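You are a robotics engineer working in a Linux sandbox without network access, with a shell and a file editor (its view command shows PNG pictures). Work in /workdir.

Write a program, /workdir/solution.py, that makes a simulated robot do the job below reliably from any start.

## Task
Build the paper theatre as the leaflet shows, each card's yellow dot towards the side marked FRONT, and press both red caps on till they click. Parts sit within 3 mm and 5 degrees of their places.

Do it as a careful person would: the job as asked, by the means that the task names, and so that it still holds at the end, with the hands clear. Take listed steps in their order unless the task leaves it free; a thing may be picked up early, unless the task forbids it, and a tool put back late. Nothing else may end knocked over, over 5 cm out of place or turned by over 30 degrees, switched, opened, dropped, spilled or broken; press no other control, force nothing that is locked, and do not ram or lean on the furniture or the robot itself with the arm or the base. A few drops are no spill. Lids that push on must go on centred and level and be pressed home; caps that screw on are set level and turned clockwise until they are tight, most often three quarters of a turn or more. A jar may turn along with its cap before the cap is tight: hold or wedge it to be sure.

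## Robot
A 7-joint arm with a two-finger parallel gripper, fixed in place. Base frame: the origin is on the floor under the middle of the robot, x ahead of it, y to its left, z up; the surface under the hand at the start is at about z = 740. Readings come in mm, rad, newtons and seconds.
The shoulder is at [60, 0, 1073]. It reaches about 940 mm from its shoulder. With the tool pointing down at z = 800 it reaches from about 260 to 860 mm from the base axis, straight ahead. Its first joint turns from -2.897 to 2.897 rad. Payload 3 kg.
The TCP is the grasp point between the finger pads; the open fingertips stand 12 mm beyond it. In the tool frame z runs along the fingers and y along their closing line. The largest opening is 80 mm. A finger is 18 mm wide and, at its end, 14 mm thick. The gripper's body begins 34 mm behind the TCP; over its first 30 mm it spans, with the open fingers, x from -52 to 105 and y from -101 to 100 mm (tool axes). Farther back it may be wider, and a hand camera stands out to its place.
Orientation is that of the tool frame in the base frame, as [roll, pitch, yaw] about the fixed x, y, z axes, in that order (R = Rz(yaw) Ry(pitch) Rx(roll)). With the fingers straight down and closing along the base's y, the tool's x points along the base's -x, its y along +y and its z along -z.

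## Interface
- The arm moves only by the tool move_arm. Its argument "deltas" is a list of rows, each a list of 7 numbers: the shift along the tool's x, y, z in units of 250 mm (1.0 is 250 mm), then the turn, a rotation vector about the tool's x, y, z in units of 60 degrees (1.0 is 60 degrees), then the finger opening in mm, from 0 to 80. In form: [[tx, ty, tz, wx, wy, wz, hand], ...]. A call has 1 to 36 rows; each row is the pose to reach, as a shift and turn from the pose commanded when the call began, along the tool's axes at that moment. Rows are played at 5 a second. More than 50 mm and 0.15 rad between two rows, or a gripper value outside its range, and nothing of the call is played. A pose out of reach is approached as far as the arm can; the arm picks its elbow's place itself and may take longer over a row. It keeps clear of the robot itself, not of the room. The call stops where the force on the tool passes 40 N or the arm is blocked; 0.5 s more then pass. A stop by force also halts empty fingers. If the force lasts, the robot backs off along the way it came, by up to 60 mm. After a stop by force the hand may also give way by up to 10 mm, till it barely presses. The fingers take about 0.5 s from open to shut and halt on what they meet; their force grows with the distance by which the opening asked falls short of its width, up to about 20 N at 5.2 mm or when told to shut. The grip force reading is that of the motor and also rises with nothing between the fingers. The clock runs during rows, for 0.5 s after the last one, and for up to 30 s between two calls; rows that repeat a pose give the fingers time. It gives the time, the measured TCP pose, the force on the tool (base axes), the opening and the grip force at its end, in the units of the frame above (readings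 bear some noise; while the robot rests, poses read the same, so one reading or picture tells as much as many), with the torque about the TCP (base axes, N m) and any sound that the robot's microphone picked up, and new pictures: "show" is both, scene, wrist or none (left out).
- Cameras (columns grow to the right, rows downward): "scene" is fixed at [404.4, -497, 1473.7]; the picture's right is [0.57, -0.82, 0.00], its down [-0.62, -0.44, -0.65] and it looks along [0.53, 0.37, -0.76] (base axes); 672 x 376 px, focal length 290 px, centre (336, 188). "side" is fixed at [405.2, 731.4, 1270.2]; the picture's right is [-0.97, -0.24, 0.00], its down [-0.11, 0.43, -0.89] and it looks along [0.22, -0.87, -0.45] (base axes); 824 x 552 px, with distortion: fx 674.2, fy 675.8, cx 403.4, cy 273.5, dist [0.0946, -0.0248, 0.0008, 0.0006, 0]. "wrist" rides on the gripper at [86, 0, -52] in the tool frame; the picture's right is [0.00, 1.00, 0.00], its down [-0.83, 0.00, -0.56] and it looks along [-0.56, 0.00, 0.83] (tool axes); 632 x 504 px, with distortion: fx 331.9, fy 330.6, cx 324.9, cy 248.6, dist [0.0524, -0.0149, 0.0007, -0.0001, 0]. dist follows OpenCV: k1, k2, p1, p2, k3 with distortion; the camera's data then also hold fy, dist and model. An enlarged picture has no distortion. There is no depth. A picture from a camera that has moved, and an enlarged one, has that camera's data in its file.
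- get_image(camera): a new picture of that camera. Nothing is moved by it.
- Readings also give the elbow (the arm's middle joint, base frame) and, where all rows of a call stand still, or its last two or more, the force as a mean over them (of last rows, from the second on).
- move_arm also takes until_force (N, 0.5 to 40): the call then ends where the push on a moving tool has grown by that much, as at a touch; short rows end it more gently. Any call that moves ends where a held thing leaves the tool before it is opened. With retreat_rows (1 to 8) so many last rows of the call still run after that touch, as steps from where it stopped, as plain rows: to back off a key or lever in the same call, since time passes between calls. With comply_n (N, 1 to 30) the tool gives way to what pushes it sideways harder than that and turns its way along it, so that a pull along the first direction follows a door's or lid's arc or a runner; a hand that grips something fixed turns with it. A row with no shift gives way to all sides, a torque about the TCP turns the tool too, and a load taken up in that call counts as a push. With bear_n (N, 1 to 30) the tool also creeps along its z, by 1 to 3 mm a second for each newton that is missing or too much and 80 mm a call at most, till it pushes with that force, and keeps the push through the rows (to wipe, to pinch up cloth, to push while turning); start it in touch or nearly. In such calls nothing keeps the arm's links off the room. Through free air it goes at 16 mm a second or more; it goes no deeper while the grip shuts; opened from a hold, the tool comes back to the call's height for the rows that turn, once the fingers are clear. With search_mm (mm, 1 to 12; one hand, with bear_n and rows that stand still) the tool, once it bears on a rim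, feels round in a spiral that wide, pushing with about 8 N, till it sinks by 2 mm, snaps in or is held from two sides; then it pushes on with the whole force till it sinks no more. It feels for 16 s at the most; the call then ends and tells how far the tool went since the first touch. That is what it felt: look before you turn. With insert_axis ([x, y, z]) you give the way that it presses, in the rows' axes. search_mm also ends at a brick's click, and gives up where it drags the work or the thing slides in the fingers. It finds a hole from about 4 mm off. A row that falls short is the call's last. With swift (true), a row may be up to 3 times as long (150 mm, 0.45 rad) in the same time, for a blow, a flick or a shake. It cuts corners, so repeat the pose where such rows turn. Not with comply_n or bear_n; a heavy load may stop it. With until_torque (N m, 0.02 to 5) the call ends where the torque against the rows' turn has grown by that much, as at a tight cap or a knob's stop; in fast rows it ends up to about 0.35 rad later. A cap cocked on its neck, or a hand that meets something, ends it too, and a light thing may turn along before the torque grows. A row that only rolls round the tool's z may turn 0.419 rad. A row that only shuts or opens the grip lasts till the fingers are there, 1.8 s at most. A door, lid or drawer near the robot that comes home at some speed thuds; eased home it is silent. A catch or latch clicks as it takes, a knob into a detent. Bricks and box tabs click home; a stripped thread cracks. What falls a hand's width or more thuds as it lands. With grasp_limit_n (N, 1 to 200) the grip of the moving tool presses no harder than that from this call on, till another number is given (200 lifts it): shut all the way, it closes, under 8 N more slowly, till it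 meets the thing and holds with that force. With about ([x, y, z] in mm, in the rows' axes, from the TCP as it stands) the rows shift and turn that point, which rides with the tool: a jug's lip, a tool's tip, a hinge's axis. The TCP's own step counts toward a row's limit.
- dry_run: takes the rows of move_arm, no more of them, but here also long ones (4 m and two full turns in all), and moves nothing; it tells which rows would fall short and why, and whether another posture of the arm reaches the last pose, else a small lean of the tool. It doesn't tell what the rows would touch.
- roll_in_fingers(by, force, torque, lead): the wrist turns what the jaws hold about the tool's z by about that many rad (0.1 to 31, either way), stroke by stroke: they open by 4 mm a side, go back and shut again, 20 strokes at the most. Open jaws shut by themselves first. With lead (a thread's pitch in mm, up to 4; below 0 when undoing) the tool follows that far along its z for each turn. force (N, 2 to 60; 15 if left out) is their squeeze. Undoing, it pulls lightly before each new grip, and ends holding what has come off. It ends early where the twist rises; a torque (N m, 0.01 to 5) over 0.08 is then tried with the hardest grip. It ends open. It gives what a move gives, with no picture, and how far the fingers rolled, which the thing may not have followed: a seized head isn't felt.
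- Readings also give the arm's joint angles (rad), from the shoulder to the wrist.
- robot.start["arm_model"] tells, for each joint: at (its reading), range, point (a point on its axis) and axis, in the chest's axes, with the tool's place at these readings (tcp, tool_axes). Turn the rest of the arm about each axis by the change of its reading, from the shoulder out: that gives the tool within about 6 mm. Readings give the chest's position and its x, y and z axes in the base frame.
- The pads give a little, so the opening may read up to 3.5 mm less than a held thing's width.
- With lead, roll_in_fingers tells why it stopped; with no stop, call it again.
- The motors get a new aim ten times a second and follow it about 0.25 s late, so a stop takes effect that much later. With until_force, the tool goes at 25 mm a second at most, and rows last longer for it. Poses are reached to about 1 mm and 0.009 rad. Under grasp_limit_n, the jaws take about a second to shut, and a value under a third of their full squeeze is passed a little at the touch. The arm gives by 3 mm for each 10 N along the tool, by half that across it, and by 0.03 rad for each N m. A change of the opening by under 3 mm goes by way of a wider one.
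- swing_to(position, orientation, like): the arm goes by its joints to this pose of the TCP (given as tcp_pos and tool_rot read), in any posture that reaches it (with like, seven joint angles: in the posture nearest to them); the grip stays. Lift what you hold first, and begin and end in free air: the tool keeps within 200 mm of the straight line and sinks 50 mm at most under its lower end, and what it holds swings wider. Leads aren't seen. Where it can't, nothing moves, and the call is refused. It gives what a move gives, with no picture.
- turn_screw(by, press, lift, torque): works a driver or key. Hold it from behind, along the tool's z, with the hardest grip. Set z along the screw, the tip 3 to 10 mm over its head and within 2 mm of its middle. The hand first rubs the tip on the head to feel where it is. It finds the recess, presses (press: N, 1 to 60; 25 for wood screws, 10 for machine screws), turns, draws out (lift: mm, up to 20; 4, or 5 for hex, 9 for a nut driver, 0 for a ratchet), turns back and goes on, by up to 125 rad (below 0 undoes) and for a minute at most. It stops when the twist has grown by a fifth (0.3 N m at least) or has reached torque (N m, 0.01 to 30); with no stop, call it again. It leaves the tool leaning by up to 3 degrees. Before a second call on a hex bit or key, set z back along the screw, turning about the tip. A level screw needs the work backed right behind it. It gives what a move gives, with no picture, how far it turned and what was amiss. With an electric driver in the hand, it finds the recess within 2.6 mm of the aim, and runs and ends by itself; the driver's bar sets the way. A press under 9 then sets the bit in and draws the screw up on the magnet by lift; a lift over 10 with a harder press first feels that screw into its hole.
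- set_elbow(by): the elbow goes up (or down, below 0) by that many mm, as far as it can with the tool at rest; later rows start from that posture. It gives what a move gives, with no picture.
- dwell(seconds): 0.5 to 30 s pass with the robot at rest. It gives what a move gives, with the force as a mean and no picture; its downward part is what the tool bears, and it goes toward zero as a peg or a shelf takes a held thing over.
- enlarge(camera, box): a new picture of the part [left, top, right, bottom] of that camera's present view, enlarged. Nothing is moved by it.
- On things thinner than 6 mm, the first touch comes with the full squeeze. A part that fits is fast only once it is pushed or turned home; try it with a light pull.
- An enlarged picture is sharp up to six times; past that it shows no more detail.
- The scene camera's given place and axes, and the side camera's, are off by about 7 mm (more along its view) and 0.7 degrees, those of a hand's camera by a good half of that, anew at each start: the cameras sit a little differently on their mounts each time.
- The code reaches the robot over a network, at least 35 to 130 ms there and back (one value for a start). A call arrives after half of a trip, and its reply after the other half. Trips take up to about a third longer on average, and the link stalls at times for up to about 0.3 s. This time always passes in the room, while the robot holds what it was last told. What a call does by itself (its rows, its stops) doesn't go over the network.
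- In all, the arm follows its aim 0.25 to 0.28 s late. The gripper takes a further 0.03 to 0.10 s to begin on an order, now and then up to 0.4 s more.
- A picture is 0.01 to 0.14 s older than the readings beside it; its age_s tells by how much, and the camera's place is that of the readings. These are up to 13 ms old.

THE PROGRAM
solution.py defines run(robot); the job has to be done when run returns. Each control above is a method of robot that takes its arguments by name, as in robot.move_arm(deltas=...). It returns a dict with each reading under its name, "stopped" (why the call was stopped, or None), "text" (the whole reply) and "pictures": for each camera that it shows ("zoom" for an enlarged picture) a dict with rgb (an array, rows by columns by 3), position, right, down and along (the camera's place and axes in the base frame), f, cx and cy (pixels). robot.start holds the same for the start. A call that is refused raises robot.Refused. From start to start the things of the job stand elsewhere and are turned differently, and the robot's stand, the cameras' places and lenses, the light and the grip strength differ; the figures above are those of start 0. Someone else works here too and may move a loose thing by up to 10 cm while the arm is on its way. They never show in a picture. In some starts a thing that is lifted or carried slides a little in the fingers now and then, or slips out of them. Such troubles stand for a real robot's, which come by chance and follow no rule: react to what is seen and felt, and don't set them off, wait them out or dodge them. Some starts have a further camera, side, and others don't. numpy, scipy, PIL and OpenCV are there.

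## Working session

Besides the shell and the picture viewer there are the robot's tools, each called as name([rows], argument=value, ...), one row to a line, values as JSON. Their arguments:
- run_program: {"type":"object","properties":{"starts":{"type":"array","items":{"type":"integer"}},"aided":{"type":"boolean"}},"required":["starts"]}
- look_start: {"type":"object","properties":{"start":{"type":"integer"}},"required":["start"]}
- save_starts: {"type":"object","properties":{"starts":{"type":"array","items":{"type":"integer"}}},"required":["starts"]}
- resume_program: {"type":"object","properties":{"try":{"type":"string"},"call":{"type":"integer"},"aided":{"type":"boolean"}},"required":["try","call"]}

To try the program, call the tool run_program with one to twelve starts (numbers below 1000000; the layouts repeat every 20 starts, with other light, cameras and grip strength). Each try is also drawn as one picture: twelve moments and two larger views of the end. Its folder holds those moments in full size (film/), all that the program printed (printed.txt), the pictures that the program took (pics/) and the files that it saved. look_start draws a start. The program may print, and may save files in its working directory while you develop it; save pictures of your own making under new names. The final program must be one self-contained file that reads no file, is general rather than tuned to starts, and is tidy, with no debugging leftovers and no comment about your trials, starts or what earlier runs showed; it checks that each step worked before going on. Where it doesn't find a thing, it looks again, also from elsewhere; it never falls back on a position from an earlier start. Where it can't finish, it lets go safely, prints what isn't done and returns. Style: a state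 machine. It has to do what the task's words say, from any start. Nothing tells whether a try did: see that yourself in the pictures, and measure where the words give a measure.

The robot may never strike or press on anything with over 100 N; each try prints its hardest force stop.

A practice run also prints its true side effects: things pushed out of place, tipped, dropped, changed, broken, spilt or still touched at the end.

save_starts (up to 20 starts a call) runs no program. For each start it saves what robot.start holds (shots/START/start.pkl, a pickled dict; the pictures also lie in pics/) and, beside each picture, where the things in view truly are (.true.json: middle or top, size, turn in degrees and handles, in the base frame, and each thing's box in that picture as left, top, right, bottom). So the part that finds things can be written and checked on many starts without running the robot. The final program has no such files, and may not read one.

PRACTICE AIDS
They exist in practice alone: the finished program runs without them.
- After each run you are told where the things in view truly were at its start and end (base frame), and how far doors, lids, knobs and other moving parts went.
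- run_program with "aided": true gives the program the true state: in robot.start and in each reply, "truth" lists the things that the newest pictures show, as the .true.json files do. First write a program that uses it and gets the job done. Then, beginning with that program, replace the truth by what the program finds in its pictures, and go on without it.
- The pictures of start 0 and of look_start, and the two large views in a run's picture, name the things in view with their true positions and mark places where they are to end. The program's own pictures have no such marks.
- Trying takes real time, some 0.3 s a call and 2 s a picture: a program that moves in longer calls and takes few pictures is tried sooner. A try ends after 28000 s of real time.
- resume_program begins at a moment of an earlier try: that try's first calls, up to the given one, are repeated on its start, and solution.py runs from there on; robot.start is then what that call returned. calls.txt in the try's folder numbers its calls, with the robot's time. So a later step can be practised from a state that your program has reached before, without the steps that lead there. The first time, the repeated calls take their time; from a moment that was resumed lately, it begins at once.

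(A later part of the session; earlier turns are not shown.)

View /workdir/pics/m.png

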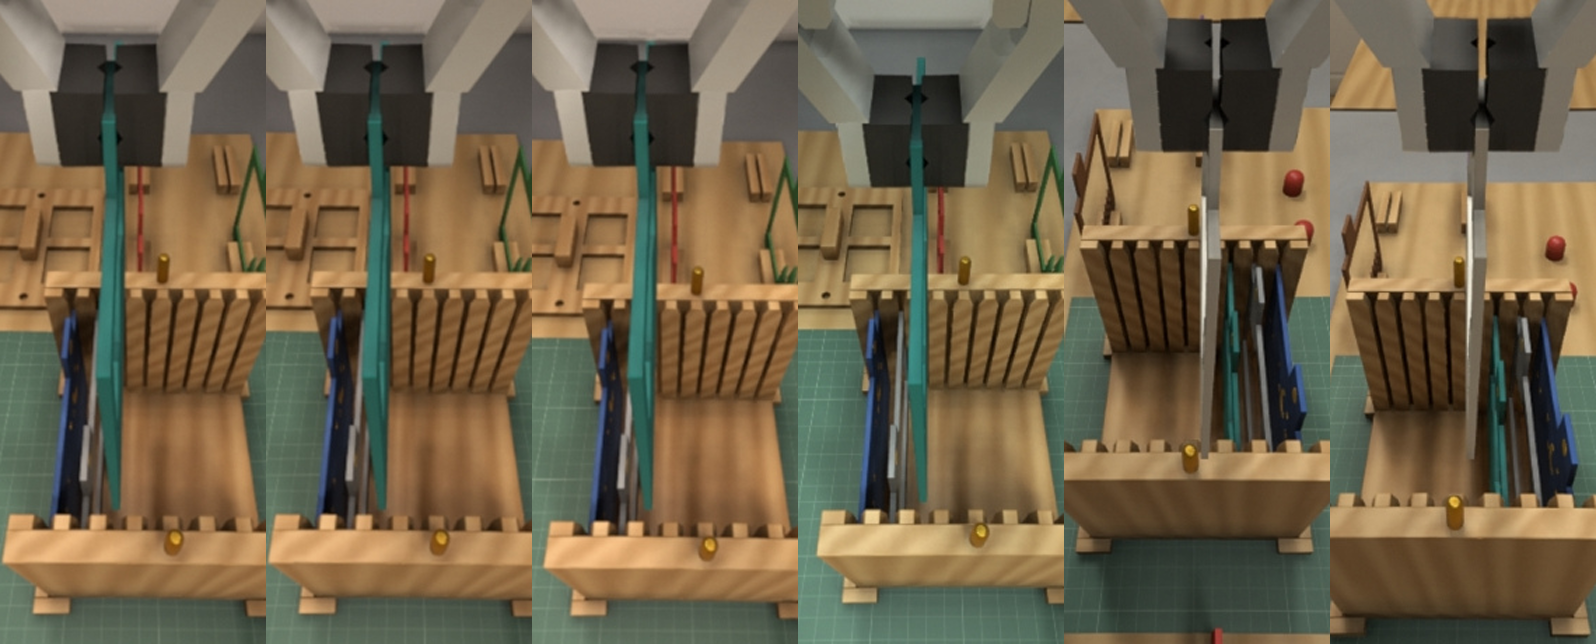

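```bash
cd /workdir && wc -l dev/core.py && sed -n 1,380p dev/core.py
```

```text
1018 dev/core.py
"""Builds the paper theatre: eight cards into their slots, the roof over the pins, a cap pressed on each pin.

Lengths are in mm. Poses are 4x4 matrices. The board's frame has its origin on the board under the middle of
the case, u (x) away from the side marked FRONT, v (y) to the left and z up. A part's origin is under its middle.
"""
import itertools
from collections import namedtuple

import cv2
import numpy as np
from scipy.optimize import least_squares
from scipy.spatial.transform import Rotation

inv, norm, rad = np.linalg.inv, np.linalg.norm, np.radians

# ------------------------------------------------------------------------------------------------ the kit

BOARD_TOP = 749.0
BOARD = ((-110, -370, -9), (170, 370, 0))
MAT = ((-98, -110, 0), (158, 110, 0))
CASE_HALF, WALL_IN, WALL_OUT, WALL_TOP, FLOOR = 58.0, 55.7, 66.0, 120.0, 14.0
TOOTH_IN, TOOTH_TOP, TOOTH_HALF, PITCH = 50.5, 118.9, 2.8, 13.0
PIN_V, PIN_TOP = 61.0, 137.0
CARD_HALF, CARD_TOP, TAB_TOP, DOT_HEIGHT = 55.0, 88.0, 104.0, 96.0
ROOF = ((-58, -70, 0), (58, 70, 6))
ROOF_WINDOW = ((12, 5, 0), (50, 47, 6))
ROOF_HANDLE = ((-7, -24, 6), (7, 24, 24))
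CAP_PROFILE = [(9, 0), (9, 14), (8.3, 16.3), (6.4, 18.2), (3.4, 19.5)]

# The leaflet's order, from the back: name, place of the tab seen from the front, log colour relative to the mat.
CARDS = [("night sky", -27, (-0.91, -0.87, -0.34)), ("cloud", 27, (-0.18, -0.47, -0.39)),
         ("mountain", 0, (-1.04, -0.62, -0.62)), ("snow hill", -27, (0.37, 0.06, 0.07)),
         ("cottage", 27, (0.05, -1.20, -1.32)), ("fir tree", 0, (-0.82, -0.57, -1.00)),
         ("fence", -27, (-0.31, -0.95, -1.29)), ("window", 27, (-0.30, -0.95, -0.33))]
YELLOW = (0.29, -0.20, -1.23)
GREEN, RED, WARM = np.array([(-1.0, 1, 0), (1, -1, 0), (1, 0, -1)])
LIGHT = np.ones(3) / 3


def block(u, v, half_u, half_v, top, bottom=0.0):
    return (u - half_u, v - half_v, bottom), (u + half_u, v + half_v, top)


CASE_SOLIDS = [block(0, 0, CASE_HALF, WALL_OUT, FLOOR - 0.5)] + [
    block(0, side * (inner + WALL_OUT) / 2, CASE_HALF, (WALL_OUT - inner) / 2, top)
    for side in (1, -1) for inner, top in ((WALL_IN, WALL_TOP - 0.5), (TOOTH_IN, TOOTH_TOP - 3))]
ROOF_SOLIDS = [ROOF_HANDLE] + [block(*bar, 5.9, 0.1) for bar in (
    (54, 0, 4, 70), (0, 0, 12, 70), (-54, 0, 4, 70), (0, 58.5, 58, 11.5), (0, 0, 58, 5), (0, -58.5, 58, 11.5))]
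PINS = [block(0, side * PIN_V, 6, 6, PIN_TOP) for side in (1, -1)]
PEGS = [block(90, v, 3, 3, 7) for v in (170, 235)]
HOLDERS = [(u, v) for u in (10, -75) for v in (-300, -165, 165, 300)]
LEAFLET = [((180 + 0.7 * z, -330, 0), (450, 330, z + 30)) for z in range(0, 270, 30)]
GROUND = block(0, 0, 2000, 2000, -1, -100)

# ------------------------------------------------------------------------------------------------ geometry


def pose(position=(0, 0, 0), turn=(0, 0, 0)):
    """A pose from a position and a rotation vector."""
    matrix = np.eye(4)
    matrix[:3, :3] = Rotation.from_rotvec(turn).as_matrix()
    matrix[:3, 3] = position
    return matrix


def shift(x=0.0, y=0.0, z=0.0):
    return pose((x, y, z))


def spin(angle):
    return pose(turn=(0, 0, angle))


def apply(matrix, points):
    return np.asarray(points, float) @ matrix[:3, :3].T + matrix[:3, 3]


def turn_of(matrix):
    return Rotation.from_matrix(matrix[:3, :3]).as_rotvec()


def distance(one, other):
    return norm(one[:3, 3] - other[:3, 3])


def wrap(angle):
    return (angle + np.pi) % (2 * np.pi) - np.pi


def hand(position, heading=0.0, lean=0.0):
    """The tool pointing down, its camera looking along `heading`; a positive lean raises the camera (degrees)."""
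    return shift(*position) @ spin(rad(heading)) @ pose(turn=(0, np.pi + rad(lean), 0))


def heading_of(tool):
    return np.arctan2(-tool[0, 1], tool[1, 1])


def grid(*axes):
    """All points with these coordinates; single numbers add no dimension."""
    return np.stack(np.meshgrid(*axes, indexing="ij"), -1).squeeze().astype(float)


def inside(points, box, margin=0.0):
    """Which points lie in the box, seen from above."""
    low, high = np.array(box, float)[:, :2]
    return ((points[..., :2] >= low - margin) & (points[..., :2] <= high + margin)).all(-1)


def clearance(points, boxes):
    """The least distance between the points and the boxes, negative where they overlap."""
    return min(np.maximum(low - points, points - high).max(1).min() for low, high in np.array(boxes, float))


def hidden(points, eye, blocks):
    """Which points have one of the (pose, box) blocks between them and the eye."""
    result = np.zeros(len(points), bool)
    for frame, box in blocks:
        start = apply(inv(frame), points)
        ray = apply(inv(frame), eye) - start
        ray[np.abs(ray) < 1e-9] = 1e-9
        cuts = (np.array(box, float)[:, None] - start) / ray
        enter, leave = cuts.min(0).max(1), cuts.max(0).min(1)
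        result |= (leave > np.maximum(enter, 0) + 0.6 / norm(ray, axis=1)) & (enter < 1)
    return result

# ------------------------------------------------------------------------------------------------ edge models
# An edge sample is four vectors: its place, its direction, its outward side and the colour drop that shows it.


def edge(start, end, outward, contrast, step):
    start, end = np.array(start, float), np.array(end, float)
    length = norm(end - start)
    count = max(1, int((length - 1.5) / step))
    places = (0.75 + (np.arange(count) + 0.5) * (length - 1.5) / count) / length
    return [[start + (end - start) * place, (end - start) / length, outward, contrast] for place in places]


def mirrored(samples, us=(1, -1)):
    """The samples together with their mirror images in the upright middle planes."""
    return np.concatenate([np.array(samples, float) * [flip, flip, flip, (1, 1, 1)]
                           for flip in itertools.product(us, (1, -1), (1,))])


def outline(box, contrast, step):
    """The upper rim of a box."""
    (u0, v0, _), (u1, v1, z) = box
    return np.array(edge((u0, v0, z), (u1, v0, z), (0, -1, 0), contrast, step)
                    + edge((u0, v1, z), (u1, v1, z), (0, 1, 0), contrast, step)
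                    + edge((u0, v0, z), (u0, v1, z), (-1, 0, 0), contrast, step)
                    + edge((u1, v0, z), (u1, v1, z), (1, 0, 0), contrast, step), float)


def case_edges():
    """The case's outline against the mat, and the lit tops of its walls and teeth."""
    on_mat, lit, end = -GREEN / 0.2, LIGHT / 0.15, CASE_HALF
    samples = edge((end, 0, FLOOR), (end, 48, FLOOR), (1, 0, 0), on_mat, 4)
    samples += edge((end, TOOTH_IN, 15), (end, TOOTH_IN, 114), (1, 0, 0), on_mat, 5)
    samples += edge((end, WALL_OUT, 15), (end, WALL_OUT, 114), (0, 1, 0), on_mat, 5)
    for contrast in (on_mat, lit):
        samples += edge((0, WALL_OUT, WALL_TOP), (end, WALL_OUT, WALL_TOP), (0, 1, 0), contrast, 3)
        samples += edge((end, WALL_IN, WALL_TOP), (end, WALL_OUT, WALL_TOP), (1, 0, 0), contrast, 2)
    for slot in (np.arange(4) + 0.5) * PITCH:
        samples += edge((slot - 3, WALL_IN, WALL_TOP), (slot + 3, WALL_IN, WALL_TOP), (0, -1, 0), lit, 1.5)
        for side in (1, -1):
            u = slot + side * (PITCH / 2 - TOOTH_HALF)
            samples += edge((u, TOOTH_IN, TOOTH_TOP), (u, WALL_IN, TOOTH_TOP), (-side, 0, 0), lit, 1.5)
        u = slot + PITCH / 2 - TOOTH_HALF
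        samples += edge((u, TOOTH_IN, TOOTH_TOP), (u + 2 * TOOTH_HALF, TOOTH_IN, TOOTH_TOP), (0, -1, 0), lit, 1.5)
    return mirrored(samples)


def pad_edges(gap):
    """The outline of the black finger pads, in the tool's frame."""
    inner, outer, dark = gap / 2 + 1, gap / 2 + 9.5, -LIGHT / 0.35
    return mirrored(edge((9, outer, -5), (9, outer, 8), (0, 1, 0), dark, 1)
                    + edge((9, inner, 9.45), (9, outer, 9.45), (0, 0, 1), dark, 1)
                    + edge((-9, inner, -5.65), (-9, outer - 1, -5.65), (0, 0, -1), dark, 1), us=(1,))


def roof_edges(eye):
    """The rims of the roof, its windows and its holes that show from `eye`; its walls are darker than its top."""
    lit = LIGHT / 0.07
    hole = [[(3.6 * cos, PIN_V + 3.6 * sin, 6), (-sin, cos, 0), (-cos, -sin, 0), lit]
            for cos, sin in ((np.cos(a), np.sin(a)) for a in rad(np.arange(-82.5, 90, 15)))]
    upper = np.concatenate([outline(ROOF, lit, 5), mirrored(outline(ROOF_WINDOW, lit, 4) * [[1], [1], [-1], [1]])])
    wall_shows = ((eye - upper[:, 0]) * upper[:, 2]).sum(1) > 0
    upper[~wall_shows, 3] = 0
    lower = upper[wall_shows] * [(1, 1, 0), (1, 1, 1), (1, 1, 1), (0, 0, 0)]
    samples = np.concatenate([upper, lower, mirrored(hole)])
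    return samples[~hidden(samples[:, 0], eye, [(np.eye(4), box) for box in ROOF_SOLIDS])]


def cap_edges(eye):
    """The outline of a cap as it shows from `eye`; its glossy dome need not look red."""
    points = np.array([(r * np.cos(a), r * np.sin(a), z) for r, z in CAP_PROFILE for a in rad(np.arange(0, 360, 6))])
    centre = np.array([0, 0, 10.0])
    local = (points - eye) @ np.linalg.svd([centre - eye])[2].T
    ring = points[cv2.convexHull(np.float32(local[:, 1:] / local[:, :1]), returnPoints=False).ravel()]
    samples = []
    for start, end in zip(ring, np.roll(ring, -1, 0)):
        outward = np.cross(end - start, start - eye)
        outward *= np.sign(outward @ (start - centre)) / norm(outward)
        samples += edge(start, end, outward, RED / 0.2 * (start[2] < 15), 1)
    return np.array(samples, float)


BOARD_EDGES = np.concatenate([outline(MAT, GREEN / 0.2, 8), outline(BOARD, WARM / 0.2, 14)])
CASE_EDGES = case_edges()
ALL_EDGES = np.concatenate([BOARD_EDGES, CASE_EDGES])

# ------------------------------------------------------------------------------------------------ pictures


class View:
    """One picture, in log colours, with its camera and the (pose, box) blocks known to stand in its way."""

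    def __init__(self, picture):
        self.rgb = picture["rgb"].astype(np.float32)
        self.image = np.log(self.rgb + 6)
        axes = np.array([picture["right"], picture["down"], picture["along"]], float).T
        self.camera = pose(picture["position"], Rotation.from_matrix(axes).as_rotvec())
        self.focal = np.array([picture["f"], picture.get("fy", picture["f"])])
        self.centre = np.array([picture["cx"], picture["cy"]]) - 0.5
        self.lens = np.zeros(5) if picture.get("dist") is None else np.array(picture["dist"], float)
        self.blocks, self.tool, self.gap = [], None, None

    def eye(self, frame):
        """Where the camera is in that frame."""
        return apply(inv(frame), self.camera[:3, 3])

    def pixels(self, points, mount=np.eye(4)):
        """Pixel places of points; those behind the camera or far outside its field land off the picture."""
        local = apply(inv(self.camera @ mount), points)
        depth = np.maximum(local[..., 2], 1e-3)
        x, y = np.clip(local[..., 0] / depth, -1.6, 1.6), np.clip(local[..., 1] / depth, -1.6, 1.6)
        k1, k2, p1, p2, k3 = self.lens
        r = x * x + y * y
        gain = 1 + r * (k1 + r * (k2 + r * k3))
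        bent = (x * gain + 2 * p1 * x * y + p2 * (r + 2 * x * x), y * gain + p1 * (r + 2 * y * y) + 2 * p2 * x * y)
        return np.stack(bent, -1) * self.focal + self.centre

    def colours(self, points):
        return read(self.image, self.pixels(points))


def read(image, pixels):
    """Colours at pixel places, NaN outside the picture."""
    flat = pixels.reshape(-1, 2).astype(np.float32)
    padded = np.resize(flat, (len(flat) // 1024 + 1, 1024, 2))
    values = cv2.remap(image, padded, None, cv2.INTER_LINEAR, borderValue=(np.nan,) * 3)
    return values.reshape(-1, 3)[:len(flat)].reshape(pixels.shape[:-1] + (3,))


def likeness(colours, colour, hue=0.15, shade=0.5):
    """1 for the given colour, falling off quickly with hue and slowly with brightness."""
    miss = colours - np.float32(colour)
    light = miss.mean(-1, keepdims=True)
    return np.nan_to_num(np.exp(-0.5 * (((miss - light) ** 2).sum(-1) / hue ** 2 + (light[..., 0] / shade) ** 2)))


def match_on_plane(maps, templates, step, reach, yaws):
    """Best (score, row, column, yaw) of turned templates in level maps; templates(points) gives one per map."""
    ticks = np.arange(-(reach // step), reach // step + 1) * step
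    best = (-np.inf,)
    for yaw in yaws:
        kernels = templates(apply(spin(-yaw), grid(ticks, ticks, 0)))
        score = sum(cv2.filter2D(np.float32(np.nan_to_num(image)), -1, np.float32(kernel), borderType=cv2.BORDER_CONSTANT)
                    for image, kernel in zip(maps, kernels))
        place = np.unravel_index(score.argmax(), score.shape)
        best = max(best, (score[place], *place, yaw))
    return best


def spot_board(view):
    """A score (about 1 when it is in view) and the rough pose of the wooden board with its green mat."""
    xs, ys = np.arange(-300, 1100, 5.0), np.arange(-1000, 1000, 5.0)
    cast = np.median((view.image - (view.image @ LIGHT)[..., None]).reshape(-1, 3), 0)
    colours = view.colours(grid(xs, ys, BOARD_TOP)) - cast
    maps = [np.clip((colours @ WARM - 0.15) / 0.25, 0, 1), np.clip((colours @ GREEN - 0.08) / 0.12, 0, 1)]
    middle = np.mean(MAT, 0)

    def templates(points):
        points = points + middle
        mat, board = inside(points, MAT), inside(points, BOARD)
        regions = ((board & ~mat, inside(points, BOARD, 25) & ~board), (mat, inside(points, MAT, 25) & ~mat))
        return [plus / plus.sum() - minus / minus.sum() for plus, minus in regions]

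    yaw = match_on_plane(maps, templates, 5.0, 430, rad(np.arange(0, 180, 3)))[3]
    score, row, column, yaw = match_on_plane(maps, templates, 5.0, 430, yaw + rad(np.arange(-2, 2.1, 0.5)))
    if np.cos(yaw - np.arctan2(ys[column], xs[row])) < 0:
        yaw -= np.pi
    return score, shift(xs[row], ys[column], BOARD_TOP) @ spin(yaw) @ shift(*-middle)


def edge_strength(drop, contrast):
    """A colour drop across an edge in units of the expected one; with no contrast given, any change counts."""
    return np.nan_to_num(np.where(contrast.any(-1), (drop * contrast).sum(-1), norm(drop, axis=-1) / 0.15))


Trace = namedtuple("Trace", "view places normals targets scales visible")


def trace_edges(view, mount, body, samples, reach, blocks):
    """Looks across each visible edge sample of a body for its colour drop within `reach` mm."""
    camera = view.camera @ mount
    pixels = view.pixels(apply(body, samples[:, 0]), mount)
    seen = (pixels > 6).all(1) & (pixels < np.array(view.rgb.shape[1::-1]) - 7).all(1)
    seen &= ~hidden(apply(body, samples[:, 0]), camera[:3, 3], blocks)
    (places, along, outward, contrast), pixels = samples[seen].transpose(1, 0, 2), pixels[seen]
    if not seen.any():
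        return Trace(view, places, pixels, np.zeros(0), np.zeros(0), 0)
    tangents, outs = (view.pixels(apply(body, places + 0.1 * way), mount) - pixels for way in (along, outward))
    tangents /= norm(tangents, axis=1, keepdims=True) + 1e-9
    normals = tangents[:, ::-1] * (1, -1)
    normals *= np.sign((outs * normals).sum(1, keepdims=True))
    scales = apply(inv(camera) @ body, places)[:, 2] / view.focal[0]
    span = max(2, int(reach / np.median(scales)))
    ticks = np.arange(-span - 3, span + 4.0)
    lines = pixels[:, None] + ticks[:, None] * normals[:, None]
    profile = np.mean([read(view.rgb, lines + k * tangents[:, None]) for k in (-1.5, -0.5, 0.5, 1.5)], 0)
    slope = cv2.GaussianBlur(np.nan_to_num(norm(np.gradient(profile, axis=1), axis=2)), (5, 1), 0.8)
    level = np.log(profile + 6)
    drop = edge_strength((level[:, :-6] + level[:, 1:-5] - level[:, 5:-1] - level[:, 6:]) / 2, contrast[:, None])
    before, middle, after = slope[:, 2:-4], slope[:, 3:-3], slope[:, 4:-2]
    valid = (middle >= before) & (middle > after) & (middle > 1.5) & (drop > 1)
    score = valid * np.minimum(drop, 4) * np.sqrt(middle) * np.exp(-0.5 * (ticks[3:-3] / (0.8 * span)) ** 2)
    peaks = ticks[3:-3] + 0.5 * (before - after) / np.minimum(before - 2 * middle + after, -1e-6)
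    targets = (pixels * normals).sum(1) + peaks[np.arange(len(peaks)), score.argmax(1)]
    found = score.max(1) > 0
    return Trace(view, places[found], normals[found], targets[found], scales[found], len(places))


def fit_edges(views, body, stages, spread, solids=(), mount_spread=(0,) * 6):
    """Moves a body, and if allowed the camera on its mount, until its edges lie on those of the pictures.

    stages: (edge samples, search reach), coarse to fine. spread: how far each of the six freedoms may be off.
    The finger pads tie the mount down. Returns the body's pose, the mount's change and the share of edges that fit.
    """
    spread = np.array([*spread, *mount_spread], float)
    free = np.flatnonzero(spread)

    def poses(x):
        change = np.zeros(12)
        change[free] = x * spread[free]
        return body @ pose(change[:3], change[3:6]), pose(change[6:9], change[9:])

    def misses(x):
        placed, mount = poses(x)
        carried = [(placed, trace) for trace in traces] + [(trace.view.tool, trace) for trace in pads]
        return np.concatenate([((t.view.pixels(apply(frame, t.places), mount) * t.normals).sum(1) - t.targets) * t.scales
                               for frame, t in carried])

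    def costs(x):
        miss = misses(x)
        return np.concatenate([np.sign(miss) * np.sqrt(np.log1p((4 * miss / reach) ** 2)) * reach / 2, x])

    x = np.zeros(len(free))
    for samples, reach in stages:
        placed, mount = poses(x)
        own = [(placed, box) for box in solids]
        traces = [trace_edges(view, mount, placed, samples, reach, own + view.blocks) for view in views]
        pads = [trace_edges(view, mount, view.tool, pad_edges(view.gap), reach, [])
                for view in views if any(mount_spread) and reach < 3]
        x = least_squares(costs, x, max_nfev=15).x
    return *poses(x), (np.abs(misses(x)) < 0.5).sum() / max(30, sum(trace.visible for trace in traces + pads))


def fit_shape(view, edges_from, guesses, spread):
    """The best of several poses of a part, refined, and the share of its edges that fit."""
    middle = guesses[len(guesses) // 2]
    samples = edges_from(view.eye(middle))
    samples = samples[~hidden(apply(middle, samples[:, 0]), view.camera[:3, 3], view.blocks)]
    pairs = samples[:, 0] + np.array([-1.0, 1.0])[:, None, None] * samples[:, 2]
    colours = view.colours(np.array([apply(guess, pairs) for guess in guesses]))
    best = guesses[np.tanh(edge_strength(colours[:, 0] - colours[:, 1], samples[:, 3]) / 2).sum(1).argmax()]
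    samples = edges_from(view.eye(best))
    part, _, support = fit_edges([view], best, [(samples, 1.5), (samples, 1)], spread)
    return part, support
```

```bash
cd /workdir && sed -n 380,700p dev/core.py
```

```text
def rise(values, width):
    """How much higher the values are just after each place than just before it."""
    ticks = np.arange(-3 * width, 3 * width + 1)
    kernel = np.sign(ticks) * np.exp(-np.abs(ticks) / width)
    return np.nan_to_num(np.correlate(values, kernel / kernel.clip(0).sum(), "same"))


class Rim:
    """A card seen edge-on: a thin stripe, along which its corners show as steps of brightness."""

    def __init__(self, view, guess, light, card, reach):
        self.guess, self.card, self.eye = guess, card, view.eye(guess)[1:]
        side = self.side = np.sign(self.eye[0] - card.tab)
        self.corners = np.array([(-side * CARD_HALF, CARD_TOP), (card.tab - side * 11, TAB_TOP),
                                 (card.tab + side * 11, TAB_TOP), (card.tab + side * 13, CARD_TOP),
                                 (side * CARD_HALF, CARD_TOP), (side * CARD_HALF, 3.0)])
        known = self.bearing(self.corners)
        shown = slice(1, 6 if known[5] > known[4] else 5)
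        self.angles = np.arange(known.min() - 0.15, known.max() + 0.2, 0.002)
        ranges = 1 / np.interp(self.angles, known[shown], 1 / norm(self.corners[shown] - self.eye, axis=1))
        across = np.arange(-reach - 2, reach + 2.1, 0.25)
        points = np.broadcast_arrays(across[:, None], self.eye[0] + side * ranges * np.sin(self.angles),
                                     self.eye[1] - ranges * np.cos(self.angles))
        colours = view.colours(apply(guess, np.stack(points, -1))) - light
        middle = sum(colours[6 + k:len(across) - 10 + k] for k in range(5)) / 5
        apart = np.minimum(*(norm(middle - flank, axis=2) for flank in (colours[:-16], colours[16:])))
        stripes = np.nan_to_num(np.tanh(apart / 0.3)) * likeness(middle, card.colour, 0.25, 1.0)
        strength = stripes[:, (self.angles > known[2]) & (self.angles < known[4])].mean(1)
        lines = np.arange(len(strength))
        near = np.abs(lines - np.convolve(strength, np.ones(5), "same").argmax()) <= 5
        line = round(np.average(lines, weights=near * (strength - strength.max() / 2).clip(1e-6)))
        self.offset, self.strength = across[8 + line], strength[line]
        self.colours, self.stripe = middle[line], stripes[line]

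    def bearing(self, points):
        return np.arctan2(self.side * (points[..., 0] - self.eye[0]), self.eye[1] - points[..., 1])

    def fit(self):
        """The card's pose, which may have sunk and swung in the fingers, and how well it explains the stripe."""
        slope = norm([rise(np.exp(channel), 1) for channel in self.colours.T], axis=0)
        peaks = 1 + np.flatnonzero((slope[1:-1] >= slope[:-2]) & (slope[1:-1] > slope[2:]))
        bumps = np.exp(-0.5 * ((self.angles[:, None] - self.angles[peaks]) / 0.005) ** 2)
        sharp = np.nan_to_num(np.tanh(slope / np.exp(self.colours @ LIGHT) / 0.2))
        brighter = np.tanh(rise(self.colours @ LIGHT, 2) / 0.15)
        begins = 1.5 * sharp * rise(self.stripe + likeness(self.colours, self.card.colour, 0.15, 1.0), 5)

        def cue(values, angle):
            return np.interp(angle, self.angles, (bumps * values[peaks].clip(0)).max(1, initial=0))

        slide, drop, swing = np.meshgrid(np.arange(-3, 3.1, 0.25), np.arange(-4, 11, 0.25),
                                         rad(np.arange(-12, 12.1, 0.2)), indexing="ij")
        pivot = np.array([self.card.tab, TAB_TOP - 4])
        far, tab_far, tab_near, base, top, bottom = (self.bearing(pivot + np.stack(
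            [v * np.cos(swing) - z * np.sin(swing) + slide, v * np.sin(swing) + z * np.cos(swing) - drop], -1))
            for v, z in self.corners - pivot)
        score = (np.where(far < tab_far - 0.015, 0.5 * cue(begins, far), 0.3) + 0.7 * cue(-brighter, tab_far)
                 + 0.5 * cue(brighter, tab_near) + 0.7 * cue(brighter, base)
                 + np.where(bottom > top + 0.015, cue(-brighter, top), 0.5) + cue(-begins, np.maximum(top, bottom)))
        belief = score - 0.1 * slide ** 2 + 0.4 * np.exp(-0.5 * ((drop / 1.5) ** 2 + (swing / rad(1)) ** 2))
        weights = np.exp((belief - belief.max()) / 0.05)
        slide, drop, swing, score = (np.average(values, weights=weights) for values in (slide, drop, swing, score))
        placed = shift(self.offset, pivot[0] + slide, pivot[1] - drop) @ pose(turn=(swing, 0, 0)) @ shift(0, *-pivot)
        return self.guess @ placed, score

# ------------------------------------------------------------------------------------------------ the parts
# Each part can be found on the board, looked at from just over it, measured in the fingers and checked in its seat.
# The first gives a list of poses in the base frame, the others one pose or None.


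Grip = namedtuple("Grip", "tool width cost")
LEANS = range(-48, 49, 4)


def grip_at(point, tip_height, heading, lean):
    """The tool's pose with its axis through `point` and the lowest corner of its fingertips at `tip_height`."""
    depth = (point[2] - tip_height - 9 * abs(np.sin(rad(lean)))) / np.cos(rad(lean))
    return hand(point, heading, lean) @ shift(z=depth - 12)


class Card:
    mouth, pull, approach, room, slack = WALL_TOP, 120, 28, 11, 2.5
    solids = [block(0, 0, 2, CARD_HALF, CARD_TOP)]
    viewpoints = [hand((-90, v, 240)) for v in (-230, 230)] + [hand((-130, v, 230), 0, -8) for v in (-200, 0, 200)] + [
        hand((70, v, 280), 180) for v in (-230, 230)]

    def __init__(self, slot, name, tab, colour):
        self.name, self.tab, self.colour = name + " card", tab, colour
        self.seats = [shift((3.5 - slot) * PITCH, 0, FLOOR)]

    def grips(self):
        """By the tab, best with the camera at the tab's end of the card, from where it sees the lower corner."""
        return [Grip(grip_at((0, self.tab, 98), CARD_TOP + 2.3, heading, lean), 2,
                     40 * (heading * self.tab > 0) + 0.3 * abs(lean)) for heading in (90, -90) for lean in LEANS]

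    def obstacles(self, others):
        return CASE_SOLIDS + PINS + [block(u, v, 6, CARD_HALF, TAB_TOP) for u, v in HOLDERS], [GROUND]

    def sight(self, view, board, light, u, v):
        """Looks for the card standing near (u, v) with its yellow dot towards the camera: a score and its pose."""
        facing = np.sign(u - view.eye(board)[0])
        dots = grid(u + np.arange(-8, 8.1, 0.5), v + facing * self.tab + np.arange(-20, 20.1, 0.5), DOT_HEIGHT)
        dots = dots.reshape(-1, 3)

        def colours(spots):
            return view.colours(apply(board, dots[:, None] + [(0, facing * y, z - DOT_HEIGHT) for y, z in spots])) - light

        def share(values):
            return likeness(values, self.colour, 0.15, 0.7).mean(1)

        tab = colours([(y, z) for y in (-7, 7) for z in (91, 96, 101)] + [(0, 90), (0, 102)])
        bar = colours([(y - self.tab, 84.5) for y in range(-45, 46, 6)])
        beside = colours([(y, 98) for y in (-22, -18, 18, 22)])
        dot = colours([(0, 96), (-1.5, 96), (1.5, 96), (0, 94.5), (0, 97.5)]) - np.median(tab, 1, keepdims=True)
        yellow = likeness(dot, np.subtract(YELLOW, self.colour), 0.4, 0.7).mean(1)
        scores = yellow * (np.minimum(share(tab), share(bar)) - 0.3 * share(beside))
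        weights = (scores - 0.7 * scores.max()).clip(0) + 1e-12
        u, v, _ = np.average(dots, 0, weights)
        return scores.max(), board @ shift(u, v) @ spin(np.pi * (facing < 0)) @ shift(1, -self.tab)

    def find(self, view, board, light):
        score, card = max((self.sight(view, board, light, *holder) for holder in HOLDERS), key=lambda found: found[0])
        return [card] if score > 0.25 else []

    def confirm(self, view, board, light, guess):
        rim = Rim(view, guess, light, self, 5)
        return guess @ shift(rim.offset) if rim.strength > 0.25 else None

    def measure(self, view, light, guess):
        card, score = Rim(view, guess, light, self, 2).fit()
        return card if score > 2.2 else None

    def check(self, view, board, light):
        score, card = self.sight(view, board @ shift(z=FLOOR), light, *self.seats[0][:2, 3])
        return card if score > 0.25 else None


class Roof:
    name, mouth, pull, approach, room, slack = "roof", PIN_TOP, 40, 45, 11, 2.5
    solids = [ROOF]
    seats = [shift(z=WALL_TOP), shift(z=WALL_TOP) @ spin(np.pi)]
    viewpoints = [hand((u, v, z)) for u, z in ((60, 220), (-60, 280)) for v in (-200, 200, -330, 330)]

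    def grips(self):
        """By the handle, best by its ends."""
        return [Grip(grip_at((0, 0, 17), 8, heading, lean), 14 if heading % 180 else 48,
                     15 * bool(heading % 180) + abs(lean)) for heading in (0, 90, 180, 270) for lean in LEANS]

    def obstacles(self, others):
        return CASE_SOLIDS + PINS + [block(u, v, 10, 30, 13) for u, v in HOLDERS], [GROUND]

    def find(self, view, board, light):
        us, vs = np.arange(-200, 260, 2.0), np.arange(-480, 480, 2.0)
        maps = [np.tanh(slope / 0.06) for slope in np.gradient(view.colours(apply(board, grid(us, vs, 6))) @ LIGHT)]

        def templates(points):
            return np.gradient(1.0 * (inside(points, ROOF) & ~inside(np.abs(points), ROOF_WINDOW)))

        _, row, column, yaw = match_on_plane(maps, templates, 2.0, 94, rad(np.arange(-90, 90, 2.5)))
        roof = self.confirm(view, board, light, board @ shift(us[row], vs[column]) @ spin(yaw))
        return [] if roof is None else [roof]

    def confirm(self, view, board, light, guess):
        steps = (-3, -1.5, 0, 1.5, 3)
        guesses = [guess @ shift(u, v) @ spin(rad(yaw)) for u in steps for v in steps for yaw in (-1, 0, 1)]
        roof, support = fit_shape(view, roof_edges, guesses, (3, 3, 0.5, 0.003, 0.003, 0.05))
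        return roof if support > 0.45 else None

    def measure(self, view, light, guess):
        guesses = [view.tool @ pose((x, 0, z), (0, rad(tilt), 0)) @ inv(view.tool) @ guess
                   for x in (-1.5, 0, 1.5) for z in range(-3, 10) for tilt in np.arange(-12, 12.1, 1.5)]
        roof, support = fit_shape(view, roof_edges, guesses, (2, 2, 3, 0.03, 0.03, 0.02))
        return roof if support > 0.45 else None

    def check(self, view, board, light):
        return self.confirm(view, board, light, board @ self.seats[0])


class Cap:
    mouth, pull, approach, room, slack = PIN_TOP, 40, 35, 7, 4.0
    solids = [block(0, 0, 9, 9, 20)]
    viewpoints = [hand((u, v, z)) for u, z in ((60, 200), (-60, 280)) for v in (200, -200, 330, -330)]

    def __init__(self, name, side):
        self.name = name
        self.seats = [shift(0, side * PIN_V, WALL_TOP + ROOF[1][2]) @ spin(rad(yaw)) for yaw in range(0, 360, 30)]

    def grips(self):
        return [Grip(grip_at((0, 0, 12), 3.5, heading, lean), 18, abs(lean))
                for heading in range(0, 360, 15) for lean in LEANS]

    def obstacles(self, others):
        small = [block(*other[:2, 3], 9, 9, 20) for other in others]
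        small += PEGS + [block(u, v, 10, 30, 13) for u, v in HOLDERS]
        small += [block(0, 0, 7, 24, WALL_TOP + 24), block(0, 0, 58, 70, WALL_TOP + 5), GROUND]
        return small + [block(0, side * PIN_V, 9, 9, WALL_TOP + 27) for side in (1, -1)], small

    def find(self, view, board, light):
        """Finds the caps that stand on the board."""
        places = grid(np.arange(-200, 260, 1.5), np.arange(-480, 480, 1.5), 10)
        red = np.nan_to_num((view.colours(apply(board, places)) - light) @ RED) > 0.9
        theatre = [(np.eye(4), block(0, 0, 62, 74, 150))]
        red &= ~hidden(places.reshape(-1, 3), view.eye(board), theatre).reshape(red.shape)
        blobs = cv2.GaussianBlur(np.float32(red), (0, 0), 4) * (cv2.blur(np.float32(red), (41, 41)) < 0.35)
        caps = []
        while blobs.max() > 0.45:
            place = places.reshape(-1, 3)[blobs.argmax()]
            blobs[norm(places - place, axis=2) < 15] = 0
            cap = self.confirm(view, board, light, board @ shift(*place[:2]))
            if cap is not None and all(distance(cap, other) > 10 for other in caps):
                caps.append(cap)
        return caps

    def confirm(self, view, board, light, guess):
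        guesses = [guess @ shift(u, v) for u in range(-4, 5) for v in range(-4, 5)]
        cap, support = fit_shape(view, cap_edges, guesses, (3, 3, 0, 0, 0, 0))
        return cap if support > 0.55 else None

    def measure(self, view, light, guess):
        guesses = [guess @ shift(z=-drop) for drop in np.arange(-4, 9, 0.5)]
        cap, support = fit_shape(view, cap_edges, guesses, (0.15, 0.15, 3, 0, 0, 0))
        return cap if support > 0.3 else None

    def check(self, view, board, light):
        return self.confirm(view, board, light, board @ self.seats[0])

# ------------------------------------------------------------------------------------------------ the arm


class Setback(Exception):
    """A step did not work out."""


class Arm:
    """Straight moves of the tool. `tool` is its pose as read, `aim` the pose that the motors were last told."""

    EASY_REACH, FULL_REACH = 695.0, 716.0
    BODY = np.concatenate([grid(*axes).reshape(-1, 3) for axes in (
        (np.linspace(-24, 24, 5), np.linspace(-101, 101, 21), (-35, -60)),    # the hand
        ((-32, 32), np.linspace(-101, 101, 21), (-80, -104)),
        ((-52, -38, 68, 80, 92, 105), (-17, -6, 6, 17), (-35, -55, -75)),     # the camera and the box opposite
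        ((-75, 0, 75), (-75, 0, 75), (-115, -165, -220)))])                   # the wrist

    def __init__(self, robot):
        self.robot = robot
        self.shoulder = np.array(robot.start["chest position"], float) + (60, 0, 0)
        self.opening, self.clicked = 80.0, False
        self.note(robot.start)
        self.aim, self.doubt = self.tool, 1.0

    def note(self, reply):
        self.reply, self.gap = reply, reply["finger_gap"]
        self.tool = pose(reply["tcp_pos"], Rotation.from_euler("xyz", reply["tool_rot"]).as_rotvec())
        self.clicked |= any("heard" in line and "snap" in line for line in reply["text"].splitlines())

    def stretch(self, tool):
        """How far the wrist has to be from the shoulder for this tool pose."""
        way = apply(tool, (0, 0, -207)) - self.shoulder
        along = way @ tool[:3, 2]
        return np.hypot(along, np.sqrt(way @ way - along ** 2) - 88)

    def twist(self, tool):
        """How far the last joint is from the middle of its range for this tool pose."""
        return wrap(heading_of(tool) - np.arctan2(tool[1, 3], tool[0, 3]) - rad(47))

    def strain(self, tool):
        """A cost for this tool pose: 0 within easy reach, infinite out of reach."""
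        stretch = self.stretch(tool)
        if stretch > self.FULL_REACH or abs(self.twist(tool)) > rad(172):
            return np.inf
        return 0.3 * max(0, stretch - self.EASY_REACH) ** 2

    def drawn_in(self, tool):
        """The pose, drawn towards the shoulder as far as it takes to reach it with ease."""
        way = (self.shoulder - tool[:3, 3]) * (1, 1, 0)
        for part in np.arange(0, 0.6, 0.01):
            if self.stretch(shift(*way * part) @ tool) < self.EASY_REACH:
                break
        return shift(*way * part) @ tool

    def steps(self, start, goal, step):
        """Poses on the straight way to the goal, turning the way round that the last joint allows."""
        swing = self.twist(goal) - self.twist(start)
        swing += wrap(heading_of(goal) - heading_of(start) - swing)
        tilt = turn_of(inv(spin(swing) @ start) @ goal)
        way = goal[:3, 3] - start[:3, 3]
        count = int(max(norm(way) / step, (abs(swing) + norm(tilt)) / min(0.13, step / 150))) + 1
        for part in np.arange(1, count + 1) / count:
            tool = spin(swing * part) @ start @ pose(turn=tilt * part)
            tool[:3, 3] = start[:3, 3] + way * part
            yield tool

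    def go(self, *goals, step=35.0, rest=0, **options):
        """Moves through the goals, `step` mm a row. False if the move was stopped."""
        path = [self.aim]
        for goal in goals:
            path += self.steps(path[-1], goal, step)
        path = path[1:] + path[-1:] * rest
        while path:
            moves = itertools.takewhile(lambda move: norm(turn_of(move)) < 2.8, (inv(self.aim) @ tool for tool in path[:36]))
            rows = [[*(move[:3, 3] / 250).tolist(), *(turn_of(move) / rad(60)).tolist(), self.opening] for move in moves]
            self.note(self.robot.move_arm(deltas=rows, **options))
            self.aim, path = path[len(rows) - 1], path[len(rows):]
            if self.reply["stopped"] or distance(self.aim, self.tool) > 8:
                self.aim, self.doubt = self.tool, 4.0
                return False
        if goals:
            self.track(0.15 + 0.02 * step)
        return True

    def track(self, variance):
        """Draws the aim towards the reading, which scatters about it with this variance."""
        gain = self.doubt / (self.doubt + variance)
        miss = inv(self.aim) @ self.tool
        self.aim = self.aim @ pose(miss[:3, 3] * gain, turn_of(miss) * gain)
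        self.doubt = self.doubt * (1 - gain) + 0.01

    def move(self, *goals, **options):
        """A move that is expected to meet nothing."""
        if not self.go(*goals, **options):
```

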